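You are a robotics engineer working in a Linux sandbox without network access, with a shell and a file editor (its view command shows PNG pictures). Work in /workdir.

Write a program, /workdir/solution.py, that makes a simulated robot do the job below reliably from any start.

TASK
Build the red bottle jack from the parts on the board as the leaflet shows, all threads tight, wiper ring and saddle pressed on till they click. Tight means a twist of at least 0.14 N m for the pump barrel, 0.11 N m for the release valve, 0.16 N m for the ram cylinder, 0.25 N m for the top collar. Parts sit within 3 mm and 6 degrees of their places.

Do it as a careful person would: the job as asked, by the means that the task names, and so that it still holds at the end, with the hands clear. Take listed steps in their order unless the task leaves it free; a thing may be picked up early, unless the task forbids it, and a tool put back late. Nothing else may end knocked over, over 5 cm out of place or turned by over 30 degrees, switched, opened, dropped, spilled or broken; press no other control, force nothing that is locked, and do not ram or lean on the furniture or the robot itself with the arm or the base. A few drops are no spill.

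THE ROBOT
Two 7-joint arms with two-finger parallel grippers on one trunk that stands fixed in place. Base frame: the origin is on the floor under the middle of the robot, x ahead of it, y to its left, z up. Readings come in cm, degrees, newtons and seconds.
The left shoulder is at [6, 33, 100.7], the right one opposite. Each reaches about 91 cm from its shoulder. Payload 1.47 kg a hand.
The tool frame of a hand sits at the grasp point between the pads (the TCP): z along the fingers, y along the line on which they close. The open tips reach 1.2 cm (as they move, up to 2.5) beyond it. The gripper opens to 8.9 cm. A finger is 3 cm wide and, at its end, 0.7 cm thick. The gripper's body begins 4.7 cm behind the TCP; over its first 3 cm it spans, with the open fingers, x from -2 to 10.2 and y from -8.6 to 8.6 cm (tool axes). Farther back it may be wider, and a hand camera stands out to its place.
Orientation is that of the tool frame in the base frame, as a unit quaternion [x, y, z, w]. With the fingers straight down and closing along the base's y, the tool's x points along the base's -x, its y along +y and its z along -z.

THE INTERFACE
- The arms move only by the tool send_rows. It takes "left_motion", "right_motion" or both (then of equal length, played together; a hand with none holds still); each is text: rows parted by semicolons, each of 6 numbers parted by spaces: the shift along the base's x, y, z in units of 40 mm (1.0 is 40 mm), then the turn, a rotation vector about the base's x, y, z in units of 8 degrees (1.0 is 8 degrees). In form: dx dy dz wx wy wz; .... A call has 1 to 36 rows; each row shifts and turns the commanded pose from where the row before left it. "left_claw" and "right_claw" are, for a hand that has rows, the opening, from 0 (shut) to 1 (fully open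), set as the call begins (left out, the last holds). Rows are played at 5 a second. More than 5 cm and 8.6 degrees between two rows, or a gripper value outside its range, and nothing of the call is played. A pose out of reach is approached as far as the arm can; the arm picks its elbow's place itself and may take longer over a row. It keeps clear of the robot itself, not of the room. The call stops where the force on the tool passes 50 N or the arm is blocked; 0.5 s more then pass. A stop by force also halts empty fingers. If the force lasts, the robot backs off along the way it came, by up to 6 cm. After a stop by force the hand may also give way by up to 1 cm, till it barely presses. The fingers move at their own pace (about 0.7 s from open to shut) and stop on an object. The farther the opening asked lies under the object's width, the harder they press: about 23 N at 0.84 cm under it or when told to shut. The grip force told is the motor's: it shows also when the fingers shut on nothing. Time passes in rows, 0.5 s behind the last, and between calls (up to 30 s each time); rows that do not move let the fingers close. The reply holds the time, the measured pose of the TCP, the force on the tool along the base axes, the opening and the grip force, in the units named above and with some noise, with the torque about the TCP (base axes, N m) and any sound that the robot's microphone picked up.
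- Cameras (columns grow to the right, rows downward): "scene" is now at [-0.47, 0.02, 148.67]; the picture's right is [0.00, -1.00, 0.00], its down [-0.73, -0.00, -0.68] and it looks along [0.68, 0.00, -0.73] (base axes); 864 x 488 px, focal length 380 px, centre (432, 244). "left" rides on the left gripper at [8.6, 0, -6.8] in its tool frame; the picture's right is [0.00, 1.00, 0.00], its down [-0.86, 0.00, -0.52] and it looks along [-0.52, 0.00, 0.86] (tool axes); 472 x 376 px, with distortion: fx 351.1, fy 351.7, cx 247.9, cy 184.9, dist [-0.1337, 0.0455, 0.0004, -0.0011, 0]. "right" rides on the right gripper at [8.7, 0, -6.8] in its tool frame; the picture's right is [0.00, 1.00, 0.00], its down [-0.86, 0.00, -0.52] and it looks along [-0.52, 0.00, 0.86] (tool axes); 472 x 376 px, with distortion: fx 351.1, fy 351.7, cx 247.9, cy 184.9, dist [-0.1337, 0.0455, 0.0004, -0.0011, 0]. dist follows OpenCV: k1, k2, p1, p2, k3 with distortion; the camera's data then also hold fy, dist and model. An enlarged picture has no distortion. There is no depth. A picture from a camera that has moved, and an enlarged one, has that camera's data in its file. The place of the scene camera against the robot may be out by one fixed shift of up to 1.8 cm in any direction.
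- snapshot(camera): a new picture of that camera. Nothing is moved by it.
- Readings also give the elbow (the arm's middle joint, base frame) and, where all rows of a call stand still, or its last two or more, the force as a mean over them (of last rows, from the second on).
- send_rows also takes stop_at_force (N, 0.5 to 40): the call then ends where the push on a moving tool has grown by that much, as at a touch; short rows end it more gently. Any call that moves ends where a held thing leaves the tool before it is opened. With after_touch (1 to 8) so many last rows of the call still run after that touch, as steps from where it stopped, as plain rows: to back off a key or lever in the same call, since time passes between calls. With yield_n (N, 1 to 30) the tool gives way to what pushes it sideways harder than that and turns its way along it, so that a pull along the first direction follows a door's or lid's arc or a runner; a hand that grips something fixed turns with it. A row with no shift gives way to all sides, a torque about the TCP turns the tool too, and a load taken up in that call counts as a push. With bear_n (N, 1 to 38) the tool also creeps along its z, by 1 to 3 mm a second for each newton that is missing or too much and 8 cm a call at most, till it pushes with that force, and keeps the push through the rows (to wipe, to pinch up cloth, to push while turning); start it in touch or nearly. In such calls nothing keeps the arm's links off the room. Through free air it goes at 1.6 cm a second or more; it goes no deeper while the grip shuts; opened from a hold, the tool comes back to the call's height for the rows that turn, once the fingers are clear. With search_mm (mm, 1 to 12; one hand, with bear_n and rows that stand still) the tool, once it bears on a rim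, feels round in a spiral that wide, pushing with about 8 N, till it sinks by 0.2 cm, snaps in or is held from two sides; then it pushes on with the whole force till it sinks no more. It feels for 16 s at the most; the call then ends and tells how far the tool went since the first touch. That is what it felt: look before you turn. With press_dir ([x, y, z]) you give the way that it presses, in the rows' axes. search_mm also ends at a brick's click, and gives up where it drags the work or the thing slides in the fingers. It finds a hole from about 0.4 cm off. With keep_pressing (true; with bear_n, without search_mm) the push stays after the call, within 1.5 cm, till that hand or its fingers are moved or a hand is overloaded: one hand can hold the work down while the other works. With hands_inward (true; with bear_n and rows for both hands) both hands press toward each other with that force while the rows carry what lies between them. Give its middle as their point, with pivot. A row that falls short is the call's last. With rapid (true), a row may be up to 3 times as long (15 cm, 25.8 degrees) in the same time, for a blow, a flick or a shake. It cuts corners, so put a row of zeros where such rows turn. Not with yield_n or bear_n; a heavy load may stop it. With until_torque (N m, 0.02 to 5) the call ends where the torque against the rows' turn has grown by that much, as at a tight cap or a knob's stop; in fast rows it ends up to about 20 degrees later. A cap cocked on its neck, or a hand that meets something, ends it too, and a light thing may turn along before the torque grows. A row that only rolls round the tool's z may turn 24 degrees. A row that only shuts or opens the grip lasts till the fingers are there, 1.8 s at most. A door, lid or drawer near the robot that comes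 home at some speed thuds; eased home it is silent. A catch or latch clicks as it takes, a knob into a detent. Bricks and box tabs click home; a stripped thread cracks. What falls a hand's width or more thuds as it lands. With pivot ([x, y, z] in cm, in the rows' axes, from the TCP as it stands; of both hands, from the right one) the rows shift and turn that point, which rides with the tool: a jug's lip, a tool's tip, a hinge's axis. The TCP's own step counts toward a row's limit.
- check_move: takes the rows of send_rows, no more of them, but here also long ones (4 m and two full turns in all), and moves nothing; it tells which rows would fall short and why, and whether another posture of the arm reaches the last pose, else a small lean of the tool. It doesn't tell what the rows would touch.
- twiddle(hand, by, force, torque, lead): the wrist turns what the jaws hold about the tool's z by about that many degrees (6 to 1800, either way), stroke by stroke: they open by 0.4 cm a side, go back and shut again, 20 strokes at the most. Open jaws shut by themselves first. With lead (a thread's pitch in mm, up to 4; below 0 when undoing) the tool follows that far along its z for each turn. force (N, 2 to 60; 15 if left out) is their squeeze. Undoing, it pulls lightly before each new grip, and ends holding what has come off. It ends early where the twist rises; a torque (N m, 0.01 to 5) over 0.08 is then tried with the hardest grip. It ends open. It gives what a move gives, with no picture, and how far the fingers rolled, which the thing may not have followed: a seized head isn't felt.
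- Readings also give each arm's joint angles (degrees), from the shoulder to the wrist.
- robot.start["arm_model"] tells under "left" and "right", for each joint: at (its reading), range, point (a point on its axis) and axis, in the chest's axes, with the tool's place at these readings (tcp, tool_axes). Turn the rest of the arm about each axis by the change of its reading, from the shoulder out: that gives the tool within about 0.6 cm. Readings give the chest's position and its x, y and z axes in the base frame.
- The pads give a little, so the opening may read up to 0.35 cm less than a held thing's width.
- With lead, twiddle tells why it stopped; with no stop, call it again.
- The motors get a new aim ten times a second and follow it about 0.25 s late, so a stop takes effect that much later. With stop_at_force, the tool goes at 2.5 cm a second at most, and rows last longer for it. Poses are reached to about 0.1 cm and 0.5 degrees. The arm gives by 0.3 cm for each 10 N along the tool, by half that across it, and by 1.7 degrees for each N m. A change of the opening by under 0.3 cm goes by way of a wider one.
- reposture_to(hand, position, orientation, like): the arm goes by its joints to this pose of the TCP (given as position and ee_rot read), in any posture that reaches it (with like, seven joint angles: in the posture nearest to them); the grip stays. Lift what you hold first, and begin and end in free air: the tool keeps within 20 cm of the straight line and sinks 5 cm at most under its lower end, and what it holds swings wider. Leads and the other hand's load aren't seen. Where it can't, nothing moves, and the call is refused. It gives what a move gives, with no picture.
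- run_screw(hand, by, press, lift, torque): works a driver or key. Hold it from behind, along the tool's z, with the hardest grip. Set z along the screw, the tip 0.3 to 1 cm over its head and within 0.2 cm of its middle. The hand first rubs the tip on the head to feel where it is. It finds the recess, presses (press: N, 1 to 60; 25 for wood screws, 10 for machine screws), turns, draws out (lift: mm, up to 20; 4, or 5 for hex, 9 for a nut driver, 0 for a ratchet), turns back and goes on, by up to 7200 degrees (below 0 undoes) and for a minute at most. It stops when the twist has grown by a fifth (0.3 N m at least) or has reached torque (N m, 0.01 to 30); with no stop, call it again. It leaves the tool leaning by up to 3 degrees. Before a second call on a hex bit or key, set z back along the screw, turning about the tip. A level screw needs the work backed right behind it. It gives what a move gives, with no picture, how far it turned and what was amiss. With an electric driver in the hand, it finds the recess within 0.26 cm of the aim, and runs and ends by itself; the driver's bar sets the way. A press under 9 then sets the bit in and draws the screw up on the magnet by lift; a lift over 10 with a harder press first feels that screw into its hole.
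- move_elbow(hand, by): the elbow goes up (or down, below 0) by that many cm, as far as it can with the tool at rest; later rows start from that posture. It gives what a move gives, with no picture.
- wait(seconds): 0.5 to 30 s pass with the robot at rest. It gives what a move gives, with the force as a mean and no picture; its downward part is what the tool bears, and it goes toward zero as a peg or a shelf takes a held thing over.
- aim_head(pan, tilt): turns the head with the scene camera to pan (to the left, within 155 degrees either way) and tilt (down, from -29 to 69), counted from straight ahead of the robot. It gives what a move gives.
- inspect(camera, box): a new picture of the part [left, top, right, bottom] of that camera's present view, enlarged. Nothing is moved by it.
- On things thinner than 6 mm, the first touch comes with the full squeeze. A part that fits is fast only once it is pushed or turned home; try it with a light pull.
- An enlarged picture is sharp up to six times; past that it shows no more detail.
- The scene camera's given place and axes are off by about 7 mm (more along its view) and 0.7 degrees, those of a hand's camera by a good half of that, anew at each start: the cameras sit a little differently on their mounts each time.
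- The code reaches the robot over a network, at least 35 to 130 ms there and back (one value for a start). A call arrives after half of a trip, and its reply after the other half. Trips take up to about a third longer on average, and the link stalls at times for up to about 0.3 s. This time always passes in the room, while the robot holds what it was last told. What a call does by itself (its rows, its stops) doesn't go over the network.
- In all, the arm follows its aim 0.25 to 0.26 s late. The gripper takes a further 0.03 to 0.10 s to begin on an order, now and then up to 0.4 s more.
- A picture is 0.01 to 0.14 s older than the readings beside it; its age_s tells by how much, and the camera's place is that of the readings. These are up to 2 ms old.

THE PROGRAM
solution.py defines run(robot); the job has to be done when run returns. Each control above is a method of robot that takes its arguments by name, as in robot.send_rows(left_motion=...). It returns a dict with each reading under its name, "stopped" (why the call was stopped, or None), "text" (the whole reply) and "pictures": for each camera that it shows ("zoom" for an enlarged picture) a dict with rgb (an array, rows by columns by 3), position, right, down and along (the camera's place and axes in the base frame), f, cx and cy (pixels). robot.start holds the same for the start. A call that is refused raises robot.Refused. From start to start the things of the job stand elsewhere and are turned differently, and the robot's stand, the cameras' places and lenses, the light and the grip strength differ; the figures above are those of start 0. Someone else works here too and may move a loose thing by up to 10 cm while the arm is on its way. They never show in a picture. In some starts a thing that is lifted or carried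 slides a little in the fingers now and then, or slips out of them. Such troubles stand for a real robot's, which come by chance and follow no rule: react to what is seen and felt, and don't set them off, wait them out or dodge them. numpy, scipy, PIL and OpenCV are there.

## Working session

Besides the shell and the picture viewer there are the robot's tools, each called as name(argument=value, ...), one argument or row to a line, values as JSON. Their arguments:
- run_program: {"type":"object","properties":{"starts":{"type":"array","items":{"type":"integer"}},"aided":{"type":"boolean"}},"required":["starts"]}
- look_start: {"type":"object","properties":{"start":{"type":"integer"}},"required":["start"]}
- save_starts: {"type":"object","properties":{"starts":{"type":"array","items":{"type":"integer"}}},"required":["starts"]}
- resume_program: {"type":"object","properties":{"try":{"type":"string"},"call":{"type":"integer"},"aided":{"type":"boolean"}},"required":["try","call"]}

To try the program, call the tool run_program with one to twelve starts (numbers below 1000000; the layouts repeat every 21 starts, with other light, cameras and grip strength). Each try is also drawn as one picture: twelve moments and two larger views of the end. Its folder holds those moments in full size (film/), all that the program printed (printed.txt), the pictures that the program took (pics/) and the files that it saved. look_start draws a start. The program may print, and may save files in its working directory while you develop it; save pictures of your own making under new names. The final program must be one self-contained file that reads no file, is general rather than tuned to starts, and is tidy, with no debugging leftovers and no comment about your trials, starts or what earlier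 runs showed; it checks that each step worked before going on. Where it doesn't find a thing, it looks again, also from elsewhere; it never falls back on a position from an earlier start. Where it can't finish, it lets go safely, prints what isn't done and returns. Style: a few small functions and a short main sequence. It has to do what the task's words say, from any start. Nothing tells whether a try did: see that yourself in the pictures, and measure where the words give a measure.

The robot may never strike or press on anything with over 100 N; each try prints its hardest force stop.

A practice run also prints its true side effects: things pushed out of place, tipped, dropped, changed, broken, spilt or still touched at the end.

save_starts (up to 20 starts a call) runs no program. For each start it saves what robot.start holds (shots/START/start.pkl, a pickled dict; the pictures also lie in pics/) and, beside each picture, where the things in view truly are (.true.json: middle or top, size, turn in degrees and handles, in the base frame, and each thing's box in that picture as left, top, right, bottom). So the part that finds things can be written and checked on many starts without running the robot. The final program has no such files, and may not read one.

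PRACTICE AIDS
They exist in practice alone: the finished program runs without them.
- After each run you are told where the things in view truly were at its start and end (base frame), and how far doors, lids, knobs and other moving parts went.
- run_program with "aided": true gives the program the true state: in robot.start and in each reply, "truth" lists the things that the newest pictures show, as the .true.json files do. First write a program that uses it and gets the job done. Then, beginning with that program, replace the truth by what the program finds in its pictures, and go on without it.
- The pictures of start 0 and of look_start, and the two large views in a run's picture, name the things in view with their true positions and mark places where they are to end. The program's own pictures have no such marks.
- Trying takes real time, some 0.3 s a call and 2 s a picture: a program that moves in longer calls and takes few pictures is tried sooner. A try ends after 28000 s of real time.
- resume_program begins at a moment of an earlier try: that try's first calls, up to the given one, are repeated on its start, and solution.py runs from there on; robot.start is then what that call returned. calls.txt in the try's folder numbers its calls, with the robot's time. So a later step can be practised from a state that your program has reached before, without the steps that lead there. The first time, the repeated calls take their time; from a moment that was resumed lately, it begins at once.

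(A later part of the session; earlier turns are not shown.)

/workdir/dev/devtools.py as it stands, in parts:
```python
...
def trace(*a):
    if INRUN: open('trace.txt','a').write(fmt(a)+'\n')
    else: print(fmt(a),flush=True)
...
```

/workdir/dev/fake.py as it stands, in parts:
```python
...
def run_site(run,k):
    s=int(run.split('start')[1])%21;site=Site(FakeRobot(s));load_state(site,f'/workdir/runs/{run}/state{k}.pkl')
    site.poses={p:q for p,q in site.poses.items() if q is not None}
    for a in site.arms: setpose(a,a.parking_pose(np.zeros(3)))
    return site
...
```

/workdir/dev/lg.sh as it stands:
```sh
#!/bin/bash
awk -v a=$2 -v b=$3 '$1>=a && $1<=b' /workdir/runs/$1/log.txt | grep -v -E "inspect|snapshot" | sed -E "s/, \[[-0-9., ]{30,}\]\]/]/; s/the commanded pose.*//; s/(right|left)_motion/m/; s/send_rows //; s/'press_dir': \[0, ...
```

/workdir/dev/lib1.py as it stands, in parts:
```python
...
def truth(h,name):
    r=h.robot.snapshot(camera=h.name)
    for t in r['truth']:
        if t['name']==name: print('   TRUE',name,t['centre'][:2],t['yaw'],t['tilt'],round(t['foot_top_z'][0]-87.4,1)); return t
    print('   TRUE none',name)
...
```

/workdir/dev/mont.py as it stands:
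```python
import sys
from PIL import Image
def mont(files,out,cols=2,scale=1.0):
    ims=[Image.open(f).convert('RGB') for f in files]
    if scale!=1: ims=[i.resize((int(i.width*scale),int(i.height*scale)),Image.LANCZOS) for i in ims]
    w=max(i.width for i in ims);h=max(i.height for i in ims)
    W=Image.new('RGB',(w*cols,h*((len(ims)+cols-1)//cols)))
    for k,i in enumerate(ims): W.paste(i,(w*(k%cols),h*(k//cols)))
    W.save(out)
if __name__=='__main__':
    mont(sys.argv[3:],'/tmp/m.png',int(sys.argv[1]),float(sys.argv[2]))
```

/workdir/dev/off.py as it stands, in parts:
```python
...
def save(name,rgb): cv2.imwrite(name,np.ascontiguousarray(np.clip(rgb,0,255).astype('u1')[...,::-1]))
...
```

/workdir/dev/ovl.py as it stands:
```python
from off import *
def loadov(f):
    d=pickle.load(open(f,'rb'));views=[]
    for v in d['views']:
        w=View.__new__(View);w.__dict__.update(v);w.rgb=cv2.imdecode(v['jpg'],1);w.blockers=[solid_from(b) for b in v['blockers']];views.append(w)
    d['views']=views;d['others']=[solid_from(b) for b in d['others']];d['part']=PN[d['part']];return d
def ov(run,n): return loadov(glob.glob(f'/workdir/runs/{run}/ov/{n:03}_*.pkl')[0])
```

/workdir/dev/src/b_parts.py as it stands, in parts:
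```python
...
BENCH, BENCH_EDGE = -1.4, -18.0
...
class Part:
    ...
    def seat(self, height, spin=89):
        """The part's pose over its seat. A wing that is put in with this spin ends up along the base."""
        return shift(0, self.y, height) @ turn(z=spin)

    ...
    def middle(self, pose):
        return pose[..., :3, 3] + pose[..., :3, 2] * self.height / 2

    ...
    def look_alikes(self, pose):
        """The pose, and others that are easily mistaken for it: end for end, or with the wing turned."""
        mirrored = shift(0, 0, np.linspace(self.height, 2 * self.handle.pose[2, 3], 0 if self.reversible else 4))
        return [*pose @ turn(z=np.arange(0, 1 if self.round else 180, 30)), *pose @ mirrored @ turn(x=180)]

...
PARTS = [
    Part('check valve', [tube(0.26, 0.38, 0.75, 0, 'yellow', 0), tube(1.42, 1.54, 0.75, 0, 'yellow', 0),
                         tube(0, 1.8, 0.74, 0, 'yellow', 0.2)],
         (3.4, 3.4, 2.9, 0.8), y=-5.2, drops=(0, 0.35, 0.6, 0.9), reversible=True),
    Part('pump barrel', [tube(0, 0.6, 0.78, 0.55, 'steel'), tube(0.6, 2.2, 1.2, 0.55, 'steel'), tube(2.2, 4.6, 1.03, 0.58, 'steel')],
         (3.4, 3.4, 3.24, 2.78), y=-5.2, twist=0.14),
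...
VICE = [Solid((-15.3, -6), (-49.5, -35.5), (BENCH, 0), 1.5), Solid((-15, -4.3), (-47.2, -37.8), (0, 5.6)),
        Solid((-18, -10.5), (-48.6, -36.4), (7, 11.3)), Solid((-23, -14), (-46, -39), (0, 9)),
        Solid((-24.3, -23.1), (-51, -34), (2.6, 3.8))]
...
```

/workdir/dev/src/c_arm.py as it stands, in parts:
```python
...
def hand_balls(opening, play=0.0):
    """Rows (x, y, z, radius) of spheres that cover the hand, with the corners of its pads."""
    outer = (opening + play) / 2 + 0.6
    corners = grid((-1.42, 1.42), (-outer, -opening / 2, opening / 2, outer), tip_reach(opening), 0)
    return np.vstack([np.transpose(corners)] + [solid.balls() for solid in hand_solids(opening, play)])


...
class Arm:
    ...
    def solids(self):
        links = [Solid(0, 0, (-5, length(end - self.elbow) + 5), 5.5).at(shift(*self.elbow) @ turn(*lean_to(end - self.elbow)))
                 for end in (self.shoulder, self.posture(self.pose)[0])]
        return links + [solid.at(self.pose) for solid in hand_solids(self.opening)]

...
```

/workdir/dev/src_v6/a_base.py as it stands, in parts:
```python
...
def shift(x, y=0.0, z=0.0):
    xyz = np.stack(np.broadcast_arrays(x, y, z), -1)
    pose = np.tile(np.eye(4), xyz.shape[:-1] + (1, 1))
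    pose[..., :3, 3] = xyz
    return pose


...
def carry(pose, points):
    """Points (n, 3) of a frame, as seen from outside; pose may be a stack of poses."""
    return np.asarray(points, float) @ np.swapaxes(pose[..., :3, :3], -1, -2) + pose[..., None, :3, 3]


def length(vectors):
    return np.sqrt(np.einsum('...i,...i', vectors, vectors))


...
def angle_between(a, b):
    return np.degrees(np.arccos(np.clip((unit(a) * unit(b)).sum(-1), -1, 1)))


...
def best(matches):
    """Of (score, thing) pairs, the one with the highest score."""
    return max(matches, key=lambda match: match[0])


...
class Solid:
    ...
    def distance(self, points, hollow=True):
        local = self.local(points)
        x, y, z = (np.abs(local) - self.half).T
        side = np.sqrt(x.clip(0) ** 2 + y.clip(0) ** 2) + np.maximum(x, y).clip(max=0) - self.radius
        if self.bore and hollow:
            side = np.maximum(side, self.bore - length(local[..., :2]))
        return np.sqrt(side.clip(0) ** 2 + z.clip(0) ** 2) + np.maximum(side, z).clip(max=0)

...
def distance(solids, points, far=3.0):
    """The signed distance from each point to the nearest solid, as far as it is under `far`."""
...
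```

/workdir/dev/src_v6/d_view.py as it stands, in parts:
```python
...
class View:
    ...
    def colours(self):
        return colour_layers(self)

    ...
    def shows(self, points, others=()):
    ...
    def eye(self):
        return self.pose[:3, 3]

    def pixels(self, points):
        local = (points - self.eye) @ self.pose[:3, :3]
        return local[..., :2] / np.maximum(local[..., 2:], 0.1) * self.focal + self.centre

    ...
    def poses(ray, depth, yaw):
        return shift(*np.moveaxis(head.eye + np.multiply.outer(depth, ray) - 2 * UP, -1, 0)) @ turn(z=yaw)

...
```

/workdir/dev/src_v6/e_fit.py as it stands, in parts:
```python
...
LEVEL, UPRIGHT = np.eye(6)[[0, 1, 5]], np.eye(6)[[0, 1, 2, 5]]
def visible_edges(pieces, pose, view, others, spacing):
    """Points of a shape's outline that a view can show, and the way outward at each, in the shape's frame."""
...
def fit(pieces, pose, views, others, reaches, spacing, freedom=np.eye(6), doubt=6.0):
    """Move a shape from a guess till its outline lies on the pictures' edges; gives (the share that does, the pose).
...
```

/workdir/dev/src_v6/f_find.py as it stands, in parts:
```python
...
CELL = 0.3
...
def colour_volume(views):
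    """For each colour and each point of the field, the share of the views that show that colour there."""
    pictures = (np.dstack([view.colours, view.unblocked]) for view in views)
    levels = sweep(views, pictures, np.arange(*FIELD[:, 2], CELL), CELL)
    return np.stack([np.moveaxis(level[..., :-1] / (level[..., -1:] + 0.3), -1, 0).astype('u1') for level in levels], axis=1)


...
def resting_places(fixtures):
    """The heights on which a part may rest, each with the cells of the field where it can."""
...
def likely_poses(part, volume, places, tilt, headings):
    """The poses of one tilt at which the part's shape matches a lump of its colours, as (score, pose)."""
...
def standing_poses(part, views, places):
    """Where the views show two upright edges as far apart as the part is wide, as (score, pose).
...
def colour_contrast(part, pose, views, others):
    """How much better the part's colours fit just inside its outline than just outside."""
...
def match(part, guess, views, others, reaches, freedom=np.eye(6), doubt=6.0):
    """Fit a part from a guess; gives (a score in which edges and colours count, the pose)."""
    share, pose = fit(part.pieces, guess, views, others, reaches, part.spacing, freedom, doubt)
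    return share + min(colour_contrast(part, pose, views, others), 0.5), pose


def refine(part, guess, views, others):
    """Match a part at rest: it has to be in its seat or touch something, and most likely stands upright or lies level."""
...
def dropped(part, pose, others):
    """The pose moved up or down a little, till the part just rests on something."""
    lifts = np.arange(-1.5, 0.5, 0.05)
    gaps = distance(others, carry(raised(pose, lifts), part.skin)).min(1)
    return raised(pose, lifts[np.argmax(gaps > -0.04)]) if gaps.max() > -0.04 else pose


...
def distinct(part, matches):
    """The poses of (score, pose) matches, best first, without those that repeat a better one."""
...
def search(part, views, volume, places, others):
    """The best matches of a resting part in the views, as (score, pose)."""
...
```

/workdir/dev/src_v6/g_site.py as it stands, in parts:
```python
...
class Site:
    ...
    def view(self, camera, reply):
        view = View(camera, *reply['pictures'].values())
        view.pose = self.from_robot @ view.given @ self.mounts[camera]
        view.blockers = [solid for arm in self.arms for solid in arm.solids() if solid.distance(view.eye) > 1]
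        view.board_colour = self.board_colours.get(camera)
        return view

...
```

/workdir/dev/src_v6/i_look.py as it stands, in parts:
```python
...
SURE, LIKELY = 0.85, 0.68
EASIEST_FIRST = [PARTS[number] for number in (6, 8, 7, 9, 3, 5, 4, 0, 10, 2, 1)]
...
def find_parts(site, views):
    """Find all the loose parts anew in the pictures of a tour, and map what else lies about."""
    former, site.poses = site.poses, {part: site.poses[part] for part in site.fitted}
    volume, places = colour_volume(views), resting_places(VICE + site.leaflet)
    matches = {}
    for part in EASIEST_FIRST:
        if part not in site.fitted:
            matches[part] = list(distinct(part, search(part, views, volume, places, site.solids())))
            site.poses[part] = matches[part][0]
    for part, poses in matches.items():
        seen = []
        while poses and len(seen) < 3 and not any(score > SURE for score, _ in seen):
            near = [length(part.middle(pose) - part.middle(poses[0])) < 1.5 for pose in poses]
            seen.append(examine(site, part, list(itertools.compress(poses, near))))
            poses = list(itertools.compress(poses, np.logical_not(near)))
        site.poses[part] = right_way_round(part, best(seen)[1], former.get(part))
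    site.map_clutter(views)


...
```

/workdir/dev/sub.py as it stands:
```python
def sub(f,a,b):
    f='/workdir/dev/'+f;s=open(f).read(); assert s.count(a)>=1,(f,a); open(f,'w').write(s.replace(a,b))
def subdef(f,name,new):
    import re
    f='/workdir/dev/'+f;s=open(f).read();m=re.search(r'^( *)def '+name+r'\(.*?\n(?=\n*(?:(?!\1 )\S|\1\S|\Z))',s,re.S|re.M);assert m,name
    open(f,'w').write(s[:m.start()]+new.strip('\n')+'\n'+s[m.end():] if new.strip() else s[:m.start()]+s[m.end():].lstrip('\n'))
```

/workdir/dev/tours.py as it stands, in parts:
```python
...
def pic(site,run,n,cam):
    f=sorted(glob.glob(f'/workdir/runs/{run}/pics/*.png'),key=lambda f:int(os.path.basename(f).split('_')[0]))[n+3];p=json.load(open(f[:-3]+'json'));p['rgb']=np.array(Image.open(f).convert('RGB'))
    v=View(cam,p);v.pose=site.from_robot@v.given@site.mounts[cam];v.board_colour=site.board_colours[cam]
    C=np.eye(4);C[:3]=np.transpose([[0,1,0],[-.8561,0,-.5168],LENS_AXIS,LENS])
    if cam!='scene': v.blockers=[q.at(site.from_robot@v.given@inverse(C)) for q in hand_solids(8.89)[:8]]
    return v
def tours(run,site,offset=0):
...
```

View /tmp/m.png

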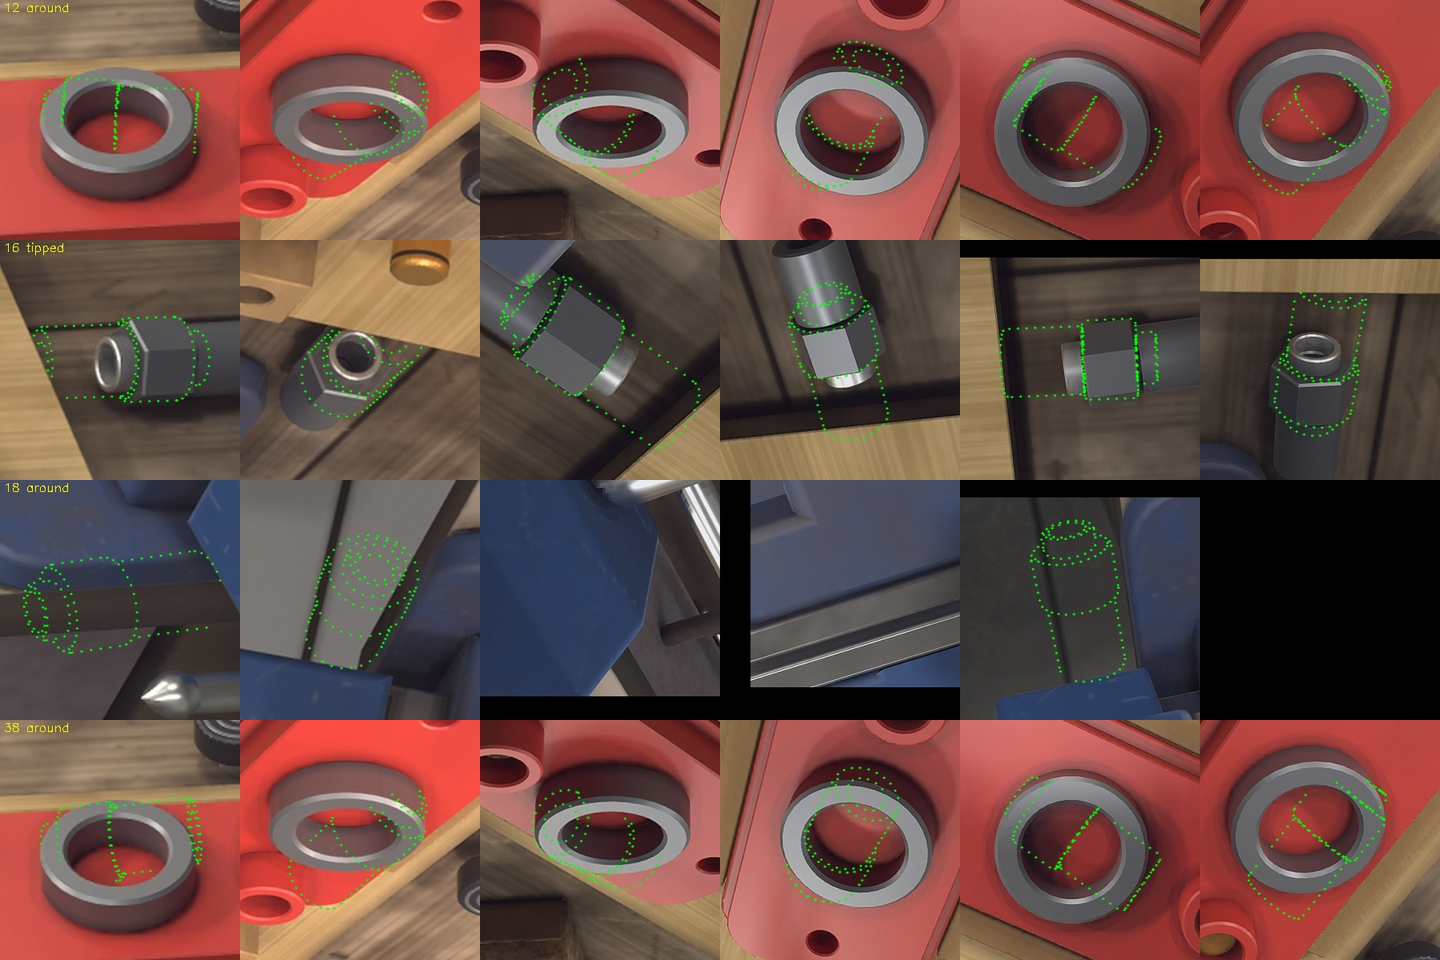

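```bash
cd /workdir/dev; cat tours.py fake.py; cat src/d_view.py
```

```text
from fake import *
import json
from PIL import Image
def run_tours(run,k=0):
    site=run_site(run,k);L=[l.split(' ',3) for l in open(f'/workdir/runs/{run}/log.txt')]
    return site,L
def pic(site,run,n,cam):
    f=sorted(glob.glob(f'/workdir/runs/{run}/pics/*.png'),key=lambda f:int(os.path.basename(f).split('_')[0]))[n+3];p=json.load(open(f[:-3]+'json'));p['rgb']=np.array(Image.open(f).convert('RGB'))
    v=View(cam,p);v.pose=site.from_robot@v.given@site.mounts[cam];v.board_colour=site.board_colours[cam]
    C=np.eye(4);C[:3]=np.transpose([[0,1,0],[-.8561,0,-.5168],LENS_AXIS,LENS])
    if cam!='scene': v.blockers=[q.at(site.from_robot@v.given@inverse(C)) for q in hand_solids(8.89)[:8]]
    return v
def tours(run,site,offset=0):
    P=[(int(l.split()[0]),l.split()[2],re.search("camera': '(\\w+)",l)[1]) for l in open(f'/workdir/runs/{run}/log.txt') if "'camera'" in l];out=[]
    for i in range(len(P)-3):
        if [p[1:] for p in P[i:i+3]]==[('inspect','scene')]*3 and P[i+2][0]==P[i][0]+2:
            j=i+3
            while j<len(P) and P[j][0]==P[j-1][0]+1: j+=1
            while j<len(P) and P[j][1]=='snapshot': j+=1
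            out.append([pic(site,run,n,P[n][2]) for n in range(i,j)])
    return out
from off import *
class FakeRobot:
    def __init__(s,n): s.start=pickle.load(open(f'/workdir/shots/{n}/start.pkl','rb'))
def setpose(arm,pose,w=None):
    p=inverse(arm.from_robot)@pose;arm.reply=dict(arm.reply)
    arm.reply[arm.name+'_position']=p[:3,3];arm.reply[arm.name+'_ee_rot']=Rotation.from_matrix(p[:3,:3]).as_quat()
    if w is not None: arm.reply[arm.name+'_gripper_width']=w
def true_poses(s,site):
    G=pickle.load(open(f'/workdir/dev/data/g{s}.pkl','rb'))[0];TR=pickle.load(open(f'/workdir/dev/data/s{s}.pkl','rb'))[2];T=inverse(true_board(s))
    for p in PARTS:
        t=TR[p.name];c=carry(T,[t['centre']])[0];g=G[p.name];tilt=t['tilt']
        if p.reversible and tilt>135: tilt=180-tilt
        site.poses[p]=shift(*c)@turn(*unit(lean_to(g[:3,2]))*tilt)@turn(z=90*(not p.round))@shift(0,0,-p.height/2)
def fake_site(s):
    site=Site(FakeRobot(s));site.from_robot=inverse(true_board(s))
    for a in site.arms: a.from_robot=site.from_robot;setpose(a,a.parking_pose(np.zeros(3)))
    true_poses(s,site);f=f'/workdir/dev/data/c{s}.pkl'
    if not os.path.exists(f):
        views=load(s)[0][1:]
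        q,L=best((fit(LEAFLET,shift(x,y),views,[],(2,2,1,.5,.3,.2),1,LEVEL) for x in(-4,-1) for y in range(50,61,3)))
        site.leaflet=[q.at(L) for q in LEAFLET];site.map_clutter(views);pickle.dump((L,site.heights,site.clutter.astype('f2'),None),open(f,'wb'))
    L,site.heights,c,_=pickle.load(open(f,'rb'));site.clutter=c.astype('f4');site.leaflet=[q.at(L) for q in LEAFLET]
    return site
if __name__=='__main__':
    for s in map(int,sys.argv[1:]): fake_site(s)
def run_site(run,k):
    s=int(run.split('start')[1])%21;site=Site(FakeRobot(s));load_state(site,f'/workdir/runs/{run}/state{k}.pkl')
    site.poses={p:q for p,q in site.poses.items() if q is not None}
    for a in site.arms: setpose(a,a.parking_pose(np.zeros(3)))
    return site
def pitch(m): return int(round(np.degrees(np.arctan2(-m.grip[0,2],-m.grip[2,2]))))
# ---------------------------------------------------------------- pictures

def sample(image, pixels):
    """The image's values at pixel coordinates (..., 2), interpolated."""
    flat = pixels.reshape(-1, 2).astype('f4')
    padded = np.resize(flat, (-(-max(len(flat), 1) // 1024), 1024, 2))
    values = cv2.remap(image, padded, None, cv2.INTER_LINEAR, borderMode=cv2.BORDER_REPLICATE)
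    return values.reshape((-1,) + image.shape[2:])[:len(flat)].reshape(pixels.shape[:-1] + image.shape[2:])


class View:
    """A picture without lens distortion, and the pose of the camera that took it."""

    def __init__(self, camera, picture):
        self.camera = camera
        self.focal = np.array([picture['f'], picture.get('fy', picture['f'])])
        self.centre = np.array([picture['cx'], picture['cy']]) - 0.5
        self.rgb = np.ascontiguousarray(picture['rgb'])
        self.matrix = np.vstack([np.c_[np.diag(self.focal), self.centre], UP])
        if 'dist' in picture:
            self.rgb = cv2.undistort(self.rgb, self.matrix, np.array(picture['dist'], float))
        self.given = np.eye(4)
        self.given[:3] = np.transpose([picture[key] for key in ('right', 'down', 'along', 'position')])
        self.pose = self.given
        self.blockers, self.board_colour = [], None

    @cached_property
    def tones(self):
        """Brightness and two colour differences, weighted so that a shadow counts less than a change of colour."""
        mix = np.array([[0.3, 0.4, 0.3], [1.5, -1.5, 0], [1, 1, -2]], 'f4')
        return cv2.GaussianBlur(self.rgb.astype('f4') @ mix.T, (0, 0), 0.7)

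    @cached_property
    def colours(self):
        return colour_layers(self)

    @cached_property
    def unblocked(self):
        mask = np.ones(self.rgb.shape[:2], 'u1')
        for solid in self.blockers:
            corners = carry(solid.pose, np.transpose(grid(*[(-1, 1)] * 3)) * (solid.size + 0.15))
            if ((corners - self.eye) @ self.pose[:3, 2]).min() > 1:
                cv2.fillConvexPoly(mask, cv2.convexHull(self.pixels(corners).astype('i4')), 0)
        return mask

    def shows(self, points, others=()):
        inside = (np.abs(self.pixels(points) / self.rgb.shape[1::-1] - 0.5) < 0.485).all(1)
        solids = [*others, *self.blockers]
        if solids and inside.any():
            middle = points.mean(0)
            way = unit(self.eye - middle)
            aside = length(np.cross([solid.pose[:3, 3] for solid in solids] - middle, way)) - length(points - middle).max()
            near = itertools.compress(solids, aside < length(np.array([solid.size for solid in solids])))
            inside[inside] = ~hidden(near, points[inside] + 0.25 * way, self.eye, 0.1)
        return inside

    @property
    def eye(self):
        return self.pose[:3, 3]

    def pixels(self, points):
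        local = (points - self.eye) @ self.pose[:3, :3]
        return local[..., :2] / np.maximum(local[..., 2:], 0.1) * self.focal + self.centre

    def local_rays(self, pixels):
        flat = (pixels - self.centre) / self.focal
        return unit(np.concatenate([flat, np.ones_like(flat[..., :1])], -1))

    def rays(self, pixels):
        return self.local_rays(pixels) @ self.pose[:3, :3].T


def red_and_yellow(view):
    """Two maps of a picture that are 1 where it is red, or yellow, and -1 where it is not."""
    red, green, blue = np.moveaxis(np.log(view.rgb.astype('f4') + 12), -1, 0)
    is_red = (red - green > 0.55) & (green - blue < 0.3)
    maps = np.dstack([is_red * 2 - 1, np.clip((green - blue - 0.22) * 6, -1, 1) * (red - green < 0.45)])
    return np.pad(cv2.GaussianBlur(maps.astype('f4'), (0, 0), 1.2)[1:-1, 1:-1], ((1, 1), (1, 1), (0, 0)))


def find_board(views):
    """The board's rough pose: a red base with a grey ring, on a yellow board. The first view has to show it."""
    head, maps = views[0], [red_and_yellow(view) for view in views]
    x, y = grid(np.arange(-17.25, 10), np.arange(-31.5, 32))
    on_base, by_base = (abs(x) < 3.5) & (abs(y) < 6.6), (abs(x) < 6.5) & (abs(y) < 9.5)
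    on_ring, on_board = abs(np.hypot(x, y) - 1.95) < 0.4, (abs(x + 3.5) < 10) & (abs(y) < 28)
    points = np.c_[x, y, 2.0 * on_base + 1.3 * on_ring]
    weights = np.c_[np.where(on_base & ~on_ring, 4, -2 * by_base), np.where(on_board, 1, -1.5) * ~by_base]

    def poses(ray, depth, yaw):
        return shift(*np.moveaxis(head.eye + np.multiply.outer(depth, ray) - 2 * UP, -1, 0)) @ turn(z=yaw)

    def score(pose):
        seen = sum(sample(layers, view.pixels(carry(pose, points))) for view, layers in zip(views, maps))
        return (seen * weights).sum() / np.abs(weights).sum()

    _, _, stats, middles = cv2.connectedComponentsWithStats((maps[0][..., 0] > 0).astype('u1'))
    guesses = []
    for area, middle in zip(stats[1:, cv2.CC_STAT_AREA], middles[1:]):
        depth = head.focal[0] * np.sqrt(75 / area)
        if 40 < depth < 180:
            guesses.extend(poses(head.rays(middle), *grid(depth * np.arange(0.6, 1.4, 0.04), np.arange(0, 360, 7.5))))
    if not guesses:
        return None
    guess = max(guesses, key=score)
    found = optimize.minimize(lambda v: -score(guess @ shift(*v[:3]) @ turn(z=v[3])), np.zeros(4), method='Nelder-Mead',
                              options={'initial_simplex': 2 * np.eye(5, 4)})
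    trace('board score', -found.fun)  # DEV
    return guess @ shift(*found.x[:3]) @ turn(z=found.x[3]) if -found.fun > 0.35 else None


def calibrate(views):
    """How each camera truly sits on its mount: the rays to features seen twice have to meet."""
    sift = cv2.SIFT_create(nfeatures=1200, contrastThreshold=0.015, enable_precise_upscale=True)
    found = [sift.detectAndCompute(cv2.cvtColor(view.rgb, cv2.COLOR_RGB2GRAY), None) for view in views]
    rays = [view.local_rays(cv2.KeyPoint_convert(points)) for view, (points, _) in zip(views, found)]
    matches = [(i, j, rays[i][best.queryIdx], rays[j][best.trainIdx])
               for i, j in itertools.combinations(range(len(views)), 2) if length(views[i].eye - views[j].eye) > 3
               for best, second in cv2.BFMatcher().knnMatch(found[i][1], found[j][1], k=2)
               if best.distance < 0.75 * second.distance]
    first, second, first_rays, second_rays = map(np.array, zip(*matches))
    cameras, which = np.unique([view.camera for view in views], return_inverse=True)
    poses = np.array([view.pose for view in views])

    def mounts(values):
        values = values.reshape(-1, 6).T
        return shift(*values[:3]) @ turn(*values[3:])

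    def misses(values, chosen=slice(None)):
        true = poses @ mounts(values)[which]
        one, two = true[first[chosen]], true[second[chosen]]
        a = np.einsum('nij,nj->ni', one[:, :3, :3], first_rays[chosen])
        b = np.einsum('nij,nj->ni', two[:, :3, :3], second_rays[chosen])
        between, normal = two[:, :3, 3] - one[:, :3, 3], np.cross(a, b)
        miss = (between * normal).sum(1) / np.hypot(length(np.cross(between, a)), length(np.cross(between, b)))
        depth = (np.cross(between, b) * normal).sum(1) / (length(normal) ** 2 + 1e-12)
        return 350 * miss, one[:, 2, 3] + depth * a[:, 2]

    values = np.zeros(6 * len(cameras))
    for limit in (16, 6, 2, 1):
        miss, height = misses(values)
        good = (np.abs(miss) < limit) & (np.abs(height - 4) < 13)
        values = optimize.least_squares(lambda v: np.r_[misses(v, good)[0], np.tile(0.05 * v, 60)], values,
                                        loss='cauchy', f_scale=limit / 4).x
    trace('calibration', good.sum(), len(good), misses(values, good)[0].std(), values)  # DEV
    return dict(zip(cameras, mounts(values)))
```

```bash
cd /workdir/dev; cat > t.py <<'EOF'
from tours import *
from ovl import ov
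import time
run='034_start302';site=run_site(run,1);part=PARTS[1];truth=site.poses[part];print(truth.round(2))
T=tours(run,site);print(len(T),[len(t) for t in T])
views=T[0];pickle.dump([(v.camera,{k:x for k,x in v.__dict__.items() if k!='blockers'}) for v in views[:1]],open('/tmp/x.pkl','wb'))
others=site.solids(part)
print('true',match(part,truth,views,others,(0.2,0.15,0.1))[0],colour_contrast(part,truth,views,others))
volume,places=colour_volume(views),resting_places(VICE+site.leaflet)
L=list(distinct(part,likely_poses(part,volume,places,88,24)))
for k,p in enumerate(L[:40]):
    print(k,part.middle(p).round(1),int(angle_between(p[:3,2],truth[:3,2])),end=' | ')
z=int((part.middle(truth)[2]-BENCH)/CELL)
im=cv2.resize(volume[3,z][::-1,::-1],None,fx=4,fy=4,interpolation=cv2.INTER_NEAREST)
vs=[v for v in views if v.shows(part.middle(truth)[None],others)[0]]
def crop(v,a):
    q=v.pixels(part.middle(truth));k=6*v.focal[0]/length(v.eye-part.middle(truth));M=np.array([[2*k/160,0,q[0]-k],[0,2*k/160,q[1]-k]]);return cv2.warpAffine(a,M,(160,160),flags=cv2.INTER_CUBIC|cv2.WARP_INVERSE_MAP)
print(len(vs));vs=(vs*7)[:7]
save('/tmp/m.png',np.vstack([np.dstack([im]*3),np.hstack([crop(v,v.rgb) for v in vs]),np.hstack([crop(v,v.colours[...,[3,3,3]].copy()) for v in vs])]))
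EOF
OMP_NUM_THREADS=1 python3 t.py
```

```text
[[ -0.07   1.     0.04  -3.4 ]
 [ -0.     0.04  -1.   -29.85]
 [ -1.    -0.07  -0.    -0.16]
 [  0.     0.     0.     1.  ]]
9 [21, 21, 21, 21, 21, 21, 21, 21, 21]
true 0.7676902070974794 0.31179354094579004
0 [ 0.9 -0.9  3.2] 147 | 1 [-0.9 -0.9  3.2] 57 | 2 [ 0.  -1.2  3.2] 102 | 3 [-1.5 -0.3  3.2] 177 | 4 [ 1.2 -0.   3.2] 167 | 5 [-18.  -38.4  -0.2] 177 | 6 [-1.5  0.3  3.2] 2 | 7 [-1.2 -1.2  3.2] 137 | 8 [-0.3  1.2  3.2] 62 | 9 [-18.  -38.4  -0.2] 2 | 10 [-1.2  0.9  3.2] 132 | 11 [0.9 1.2 3.2] 122 | 12 [ 0.9 -0.6  3.2] 47 | 13 [-0.3  1.2  3.2] 87 | 14 [ -3.3 -32.4  -0.2] 2 | 15 [0.6 1.2 3.2] 42 | 16 [ -3.  -32.1  -0.2] 177 | 17 [ 0.  -1.2  3.2] 92 | 18 [0.9 0.3 3.2] 2 | 19 [ 7.8 -4.5  1.2] 87 | 20 [ 9.9 -4.8 -0.2] 92 | 21 [ -3.6 -34.5  -0.2] 132 | 22 [ -3.6 -33.9  -0.2] 32 | 23 [ 7.8 -4.8  1.2] 132 | 24 [ 7.8 -4.2  1.2] 42 | 25 [ 9.6 -5.1 -0.2] 137 | 26 [ 9.3 -4.8 -0.2] 57 | 27 [ 9.9 -4.5 -0.2] 47 | 28 [ 8.7 -5.1 -0.2] 132 | 29 [ -3.6 -30.   -0.2] 27 | 30 [ -2.7 -31.5  -0.2] 137 | 31 [ 9.  -4.8 -0.2] 177 | 32 [ -3.3 -33.9  -0.2] 77 | 33 [ 9.  -4.8 -0.2] 2 | 34 [ -4.2 -33.9  -0.2] 87 | 35 [ 7.8 -4.5  1.2] 92 | 36 [ -3.3 -31.5  -0.2] 47 | 37 [ -3.3 -30.   -0.2] 32 | 38 [ -3.3 -31.5  -0.2] 42 | 39 [ -4.2 -31.8  -0.2] 132 | 8
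```

View /tmp/m.png

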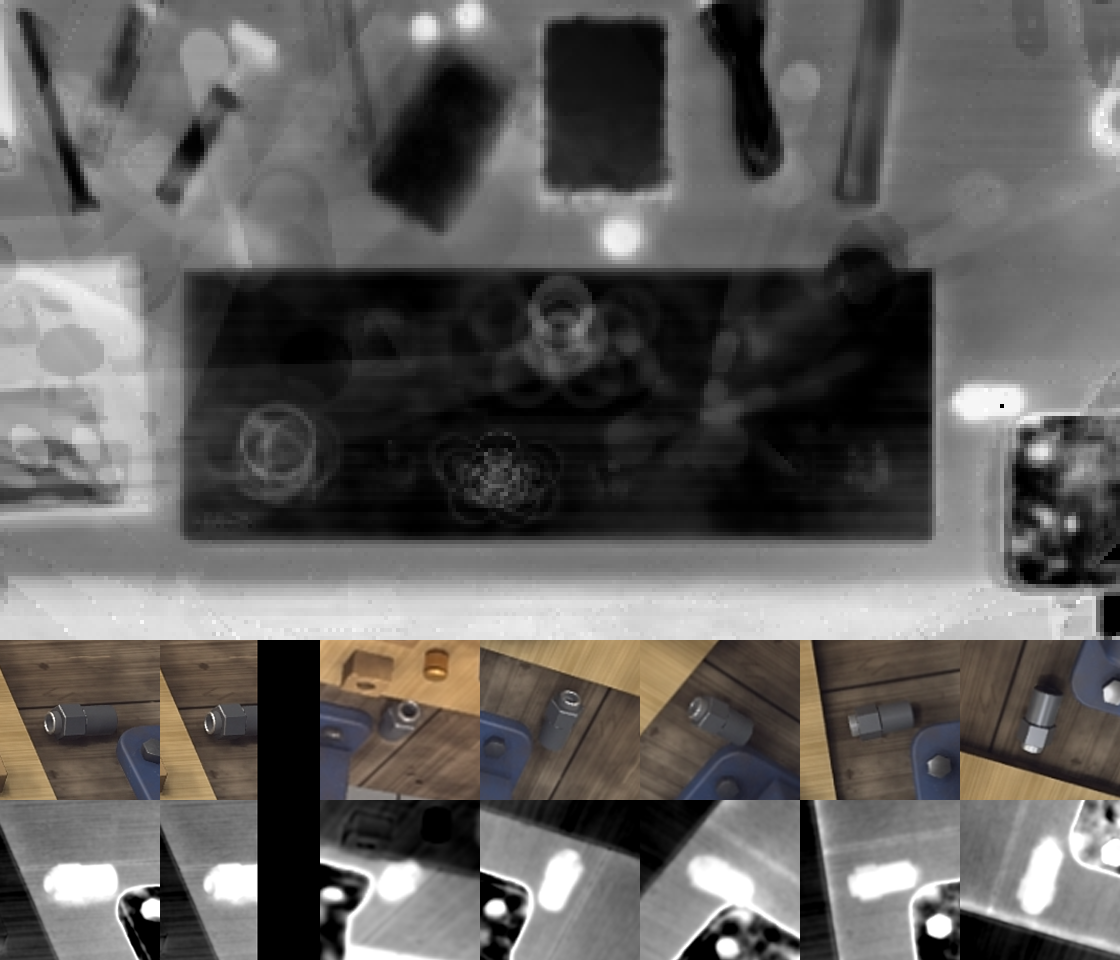

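```bash
cd /workdir/dev; cat > t.py <<'EOF'
from sub import *
subdef('src/f_find.py','search','''def search(part, views, volume, places, others, breadth):
    """The best matches of a resting part in the views, as (score, pose). The number of guesses grows with the breadth."""
    def is_possible(pose):
        gaps = distance(others, carry(pose, np.linspace(*part.ends, 9)[1:-1]))
        return gaps.min() > 0 and gaps[3] > 0.2

    guesses, rough = [part.holder] * (part.holder is not None) + [part.seat(height) for height in set(part.heights)], []
    if part.height > 10:
        guesses += itertools.islice(distinct(part, standing_poses(part, views, places)), 3 * breadth)
    for tilt, headings, count in ((0, 1, 8), (180, 1, 3), (25, 8, 3), (55, 12, 4), (88, 16 + 2 * int(part.height), 8)):
        poses = distinct(part, likely_poses(part, volume, places, tilt, headings))
        guesses += itertools.islice(filter(is_possible, poses), count * breadth)
    for guess in guesses:
        useful = [view for view in views if view.shows(part.middle(guess)[None], others)[0]][:10]
        share, pose = fit(part.pieces, dropped(part, guess, others), useful, (), (0.6, 0.4, 0.2), 1.5 * part.spacing, LEVEL)
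        rough.append((share + min(colour_contrast(part, pose, useful, ()), 0.5), pose))
    return [refine(part, pose, views, others) for pose in itertools.islice(distinct(part, rough), 6 * breadth)]
''')
sub('src/f_find.py',"""(level[..., -1:] + 0.3), -1, 0).astype('u1') for level in levels], axis=1)""","""(level[..., -1:] + 0.3), -1, 0).clip(max=255).astype('u1')
                     for level in levels], axis=1)""")
sub('src/i_look.py','''            matches[part] = list(distinct(part, search(part, views, volume, places, site.solids())))
''','''            found = search(part, views, volume, places, site.solids(), 1)
            if best(found)[0] < LIKELY:
                found = search(part, views, volume, places, site.solids(), 4)
            matches[part] = list(distinct(part, found))
''')
sub('src/b_parts.py','''        mirrored = shift(0, 0, np.linspace(self.height, 2 * self.handle.pose[2, 3], 0 if self.reversible else 4))
''','''        slides = np.linspace(-1, 1, 0 if self.reversible else 7) * (2 * self.handle.pose[2, 3] - self.height)
        mirrored = shift(0, 0, self.height + np.unique(slides))
''')
EOF
python3 t.py; cat > findtest.py <<'EOF'
from tours import *
import time
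for run in sys.argv[1:]:
    try:
        site=run_site(run,0);truth=dict(site.poses)
        if '302' in run: truth[PARTS[1]]=run_site(run,1).poses[PARTS[1]]
        P=[(int(l.split()[0]),l.split()[2],re.search("camera': '(\\w+)",l)[1]) for l in open(f'/workdir/runs/{run}/log.txt') if "'camera'" in l]
        i=[i for i in range(len(P)-3) if [p[1:] for p in P[i:i+3]]==[('inspect','scene')]*3 and P[i+2][0]==P[i][0]+2][0];j=i+3
        while P[j][0]==P[j-1][0]+1: j+=1
        while P[j][1]=='snapshot': j+=1
        views=[pic(site,run,n,P[n][2]) for n in range(i,j)]
    except Exception as e: print(run,'skip',repr(e)[:60]);continue
    t=time.time();site.poses={};volume,places=colour_volume(views),resting_places(VICE+site.leaflet);out=[]
    for part in EASIEST_FIRST:
        found=search(part,views,volume,places,site.solids(),1);s1=best(found)[0]
        if s1<LIKELY: found=search(part,views,volume,places,site.solids(),4)
        m=list(distinct(part,found));site.poses[part]=m[0]
        rank=[k for k,p in enumerate(m) if length(part.middle(p)-part.middle(truth[part]))<1.2][:1]
        if rank!=[0] or s1<0.75: out.append(f'{part.name}:{s1:.2f}>{best(found)[0]:.2f}{rank}')
    print(run,int(time.time()-t),*out,flush=True)
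EOF
cd ../runs; L=($(ls -d 03[1-4]_start*)); cd ../dev; export OMP_NUM_THREADS=1; n=${#L[@]}; (nohup python3 findtest.py ${L[@]:0:$((n/2))} > /tmp/f1.txt 2>&1 &); timeout 570 python3 findtest.py ${L[@]:$((n/2))} > /tmp/f2.txt 2>&1; cat /tmp/f1.txt /tmp/f2.txt
```

```text
031_start213 56
031_start214 61 saddle:0.67>0.67[0]
031_start217 65 saddle:0.66>0.66[0]
031_start219 52
031_start222 59
031_start229 52
031_start230 61 saddle:0.64>0.64[0]
032_start210 52
032_start211 60 saddle:0.70>0.70[0] pump barrel:0.70>0.70[0]
033_start236 58 saddle:0.67>0.67[0]
033_start237 57 pump barrel:0.69>0.69[0]
033_start239 65 saddle:0.62>0.62[0]
033_start241 52
033_start242 64 saddle:0.63>0.63[0]
033_start244 52
033_start245 56 pump barrel:0.71>0.71[0]
034_start300 60 saddle:0.75>0.75[0] pump barrel:0.65>0.65[0]
034_start301 59 saddle:0.54>0.60[0]
```

```bash
cd /workdir/dev; export OMP_NUM_THREADS=1; (nohup python3 findtest.py 034_start302 034_start303 034_start304 034_start306 034_start310 034_start312 034_start314 034_start317 034_start320 >> /tmp/f2.txt 2>&1 &); cd ../runs; grep -c 'slipped out' */printed.txt | grep -v ':0' | tr '\n' ' '; echo; for f in $(grep -l 'slipped out' 02[0-9]_*/printed.txt 03[0134]_*/printed.txt); do r=${f%/*}; echo "$r: $(grep 'slipped out' $f | cut -d' ' -f2,3 | tr '\n' ',')"; done
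```

```text
019_start23/printed.txt:1 019_start26/printed.txt:1 019_start34/printed.txt:1 020_start31/printed.txt:2 021_start22/printed.txt:1 021_start27/printed.txt:3 021_start28/printed.txt:3 021_start29/printed.txt:2 021_start38/printed.txt:5 021_start41/printed.txt:4 022_start30/printed.txt:1 022_start32/printed.txt:1 022_start36/printed.txt:1 022_start40/printed.txt:1 022_start43/printed.txt:1 022_start54/printed.txt:2 028_start50/printed.txt:1 030_start47/printed.txt:2 030_start60/printed.txt:2 031_start219/printed.txt:2 032_start210/printed.txt:1 032_start211/printed.txt:5 033_start239/printed.txt:1 034_start310/printed.txt:1 034_start317/printed.txt:1 
020_start31: pump barrel,ram slipped,
021_start22: check valve,
021_start27: pump barrel,tank seal,top collar,
021_start28: release valve,oil tank,wiper ring,
021_start29: pump plunger,ram slipped,
021_start38: ram cylinder,tank seal,ram slipped,wiper ring,saddle slipped,
021_start41: pump barrel,pump plunger,release valve,oil tank,
022_start30: wiper ring,
022_start32: check valve,
022_start36: ram cylinder,
022_start40: tank seal,
022_start43: top collar,
022_start54: pump barrel,release valve,
028_start50: pump barrel,
030_start47: release valve,top collar,
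030_start60: saddle slipped,saddle slipped,
031_start219: pump barrel,release valve,
033_start239: pump barrel,
034_start310: check valve,
034_start317: pump barrel,
```

```bash
cd /workdir; grep -B4 -A8 'met something' runs/034_start306/trace.txt | cut -c1-120; n=$(grep -m1 TROUBLE runs/034_start306/trace.txt | awk '{print $NF}'); dev/lg.sh 034_start306 $((n-6)) $((n+1)) 160; k=$(grep -B2 -m1 'met something' runs/034_start306/trace.txt | grep -o '#[0-9]*' | tr -d '#'); python3 dev/mont.py 1 1 runs/034_start306/ov/$(printf %03d $k)_*.jpg runs/033_start244/ov/029_*.jpg runs/031_start222/ov/027_*.jpg
```

```text
 #27 around slrrr 1.09 tilt 85.22
pump plunger right pitch 90.0 w 1.66 4.86 False t 652.3 call 480
 #28 take slr 0.9 [-0.03 -0.15 0. ] tilt 85.22
 touched [-0.2 -0.03 1.2 ] [0.7 0.1 0.8]
TROUBLE the fingers met something beside the pump plunger call 491
 board check 0.65 [-0.02 -0.02] -0.0
 #29 still sl 1.02 tilt 90.0
 #30 examine sl 1.02 tilt 82.98
 #31 around slrrr 1.11 tilt 85.22
pump plunger right pitch -120.0 w 1.66 5.54 False t 717.2 call 525
 #32 take slr 0.96 [ 0.01 -0. 0. ] tilt 85.22
 shut 1.69 [-0.7 -0.3 0.2] 26.8
 #33 held slr 0.57 [0. 0. 0.] -0.0 tilt 90.09
485 t675.4 {m: 12r stop_at_force: 7} [[52.59 -26.98 91.52] [-0.5 0.7 -0.2] [-0.01 -0.01 -0.04] 2.56] []
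486 t676.1 {m: 1r} [[52.58 -26.97 91.51] [0.0 -0.1 -0.2] [0.01 0.01 -0.01] 2.56] []
490 t677.4 {m: 2r stop_at_force: 6} [[52.8 -27.25 91.5] [-0.2 -0.6 -1.0] [-0.02 -0.02 0.02] 2.56] []
491 t679.2 {m: 9r stop_at_force: 5} [[52.89 -27.39 90.19] [0.7 0.1 0.8] [-0.04 0.01 -0.03] 2.56] ["stopped in row 6 (right hand): the force on the tool changed 
492 t680.1 {m: 2r} [[52.86 -27.27 90.24] [-0.6 -1.3 0.3] [0.0 0.0 0.01] 2.56] []
```

View /tmp/m.png

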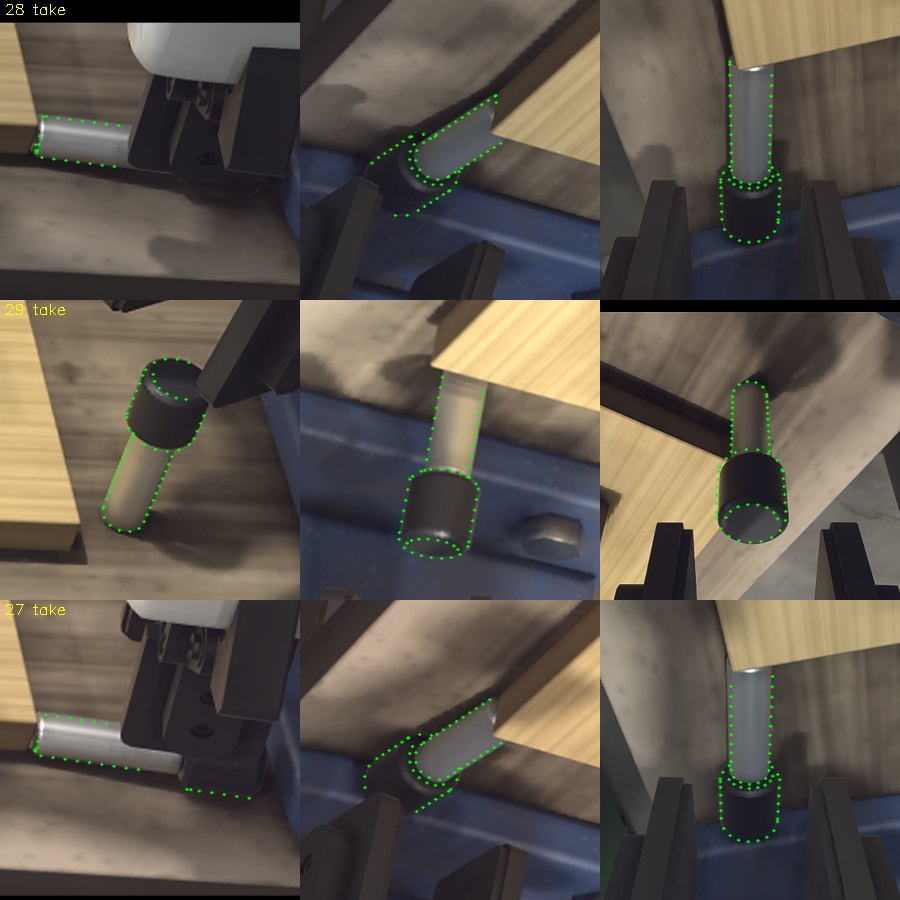

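```bash
cd /workdir/dev; cat > t.py <<'EOF'
from tours import *
from ovl import ov
for run,n,z in (('033_start244',29,92.1),('034_start306',28,90.1),('031_start222',27,None)):
    d=ov(run,n);tool,op,_=d['arms'][1];site=run_site(run,0)
    k=[l for l in open(f'/workdir/runs/{run}/trace.txt') if 'met something' in l][0].split()[-1]
    l=[l for l in open(f'/workdir/runs/{run}/log.txt') if l.startswith(k+' ')][0];p=eval(re.search(r'\[(\[.*?\])',l)[1])
    tool=tool.copy();tool[:3,3]=carry(site.from_robot,[p])[0]
    b=hand_balls(2.6);c=carry(tool,b[:,:3])
    for i,v in enumerate(VICE):
        D=v.distance(c)-b[:,3];print(run,i,D.min().round(2),b[D.argmin()].round(1),c[D.argmin()].round(1))
run='034_start302';site=run_site(run,0);views=tours(run,site)[0]
c=np.array([-14,-41,6.])
vs=[v for v in views if v.shows(c[None])[0]];print(len(vs))
out=[]
for v in vs[:4]:
    q=v.pixels(c);k=11*v.focal[0]/length(v.eye-c);S=520;M=np.array([[2*k/S,0,q[0]-k],[0,2*k/S,q[1]-k]]);im=cv2.warpAffine(v.rgb,M,(S,S),flags=cv2.INTER_CUBIC|cv2.WARP_INVERSE_MAP);im=np.clip(im*1.5,0,255).astype('u1')
    for P in v.pixels(visible_edges(VICE,np.eye(4),v,[],0.3)[0]): cv2.circle(im,tuple(((P-q+k)*S/2/k).astype(int).tolist()),1,(0,255,0),-1)
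    out.append(im)
out=(out*4)[:4];save('/tmp/m.png',np.vstack([np.hstack(out[:2]),np.hstack(out[2:])]))
EOF
OMP_NUM_THREADS=1 python3 t.py
```

```text
033_start244 0 3.12 [1.4 1.9 2.5 0. ] [-13.  -31.7   2.1]
033_start244 1 3.53 [ 9.3 -0.  -8.1  2.1] [ -6.6 -39.   11.2]
033_start244 2 1.34 [ 0.   5.1 -7.4  1.6] [-15.7 -33.6  12.1]
033_start244 3 4.25 [ 0.   5.1 -5.7  1.6] [-15.9 -33.3  10.4]
033_start244 4 7.05 [ 0.   5.1 -3.9  1.6] [-16.  -33.1   8.7]
034_start306 0 0.99 [-1.4  1.9  2.5  0. ] [-12.3 -33.3   0.7]
034_start306 1 4.45 [-1.2  1.6  2.1  0.3] [-12.5 -33.    1. ]
034_start306 2 0.88 [-4.1  0.3 -9.7  1.6] [-15.8 -34.4  12.8]
034_start306 3 4.34 [-4.1  0.3 -9.7  1.6] [-15.8 -34.4  12.8]
034_start306 4 4.03 [-0.  -5.1 -3.9  1.6] [-19.7 -30.1   6. ]
031_start222 0 1.19 [-1.4  1.9  2.5  0. ] [-12.  -32.8   0.2]
031_start222 1 4.82 [-1.8  3.4 -5.4  0.8] [-10.8 -32.8   8.2]
031_start222 2 1.08 [-4.1  0.3 -9.7  1.6] [-14.3 -34.   12.5]
031_start222 3 4.5 [-4.1  0.3 -9.7  1.6] [-14.3 -34.   12.5]
031_start222 4 5.06 [-0.  -5.1 -3.9  1.6] [-18.8 -29.5   6.2]
2
```

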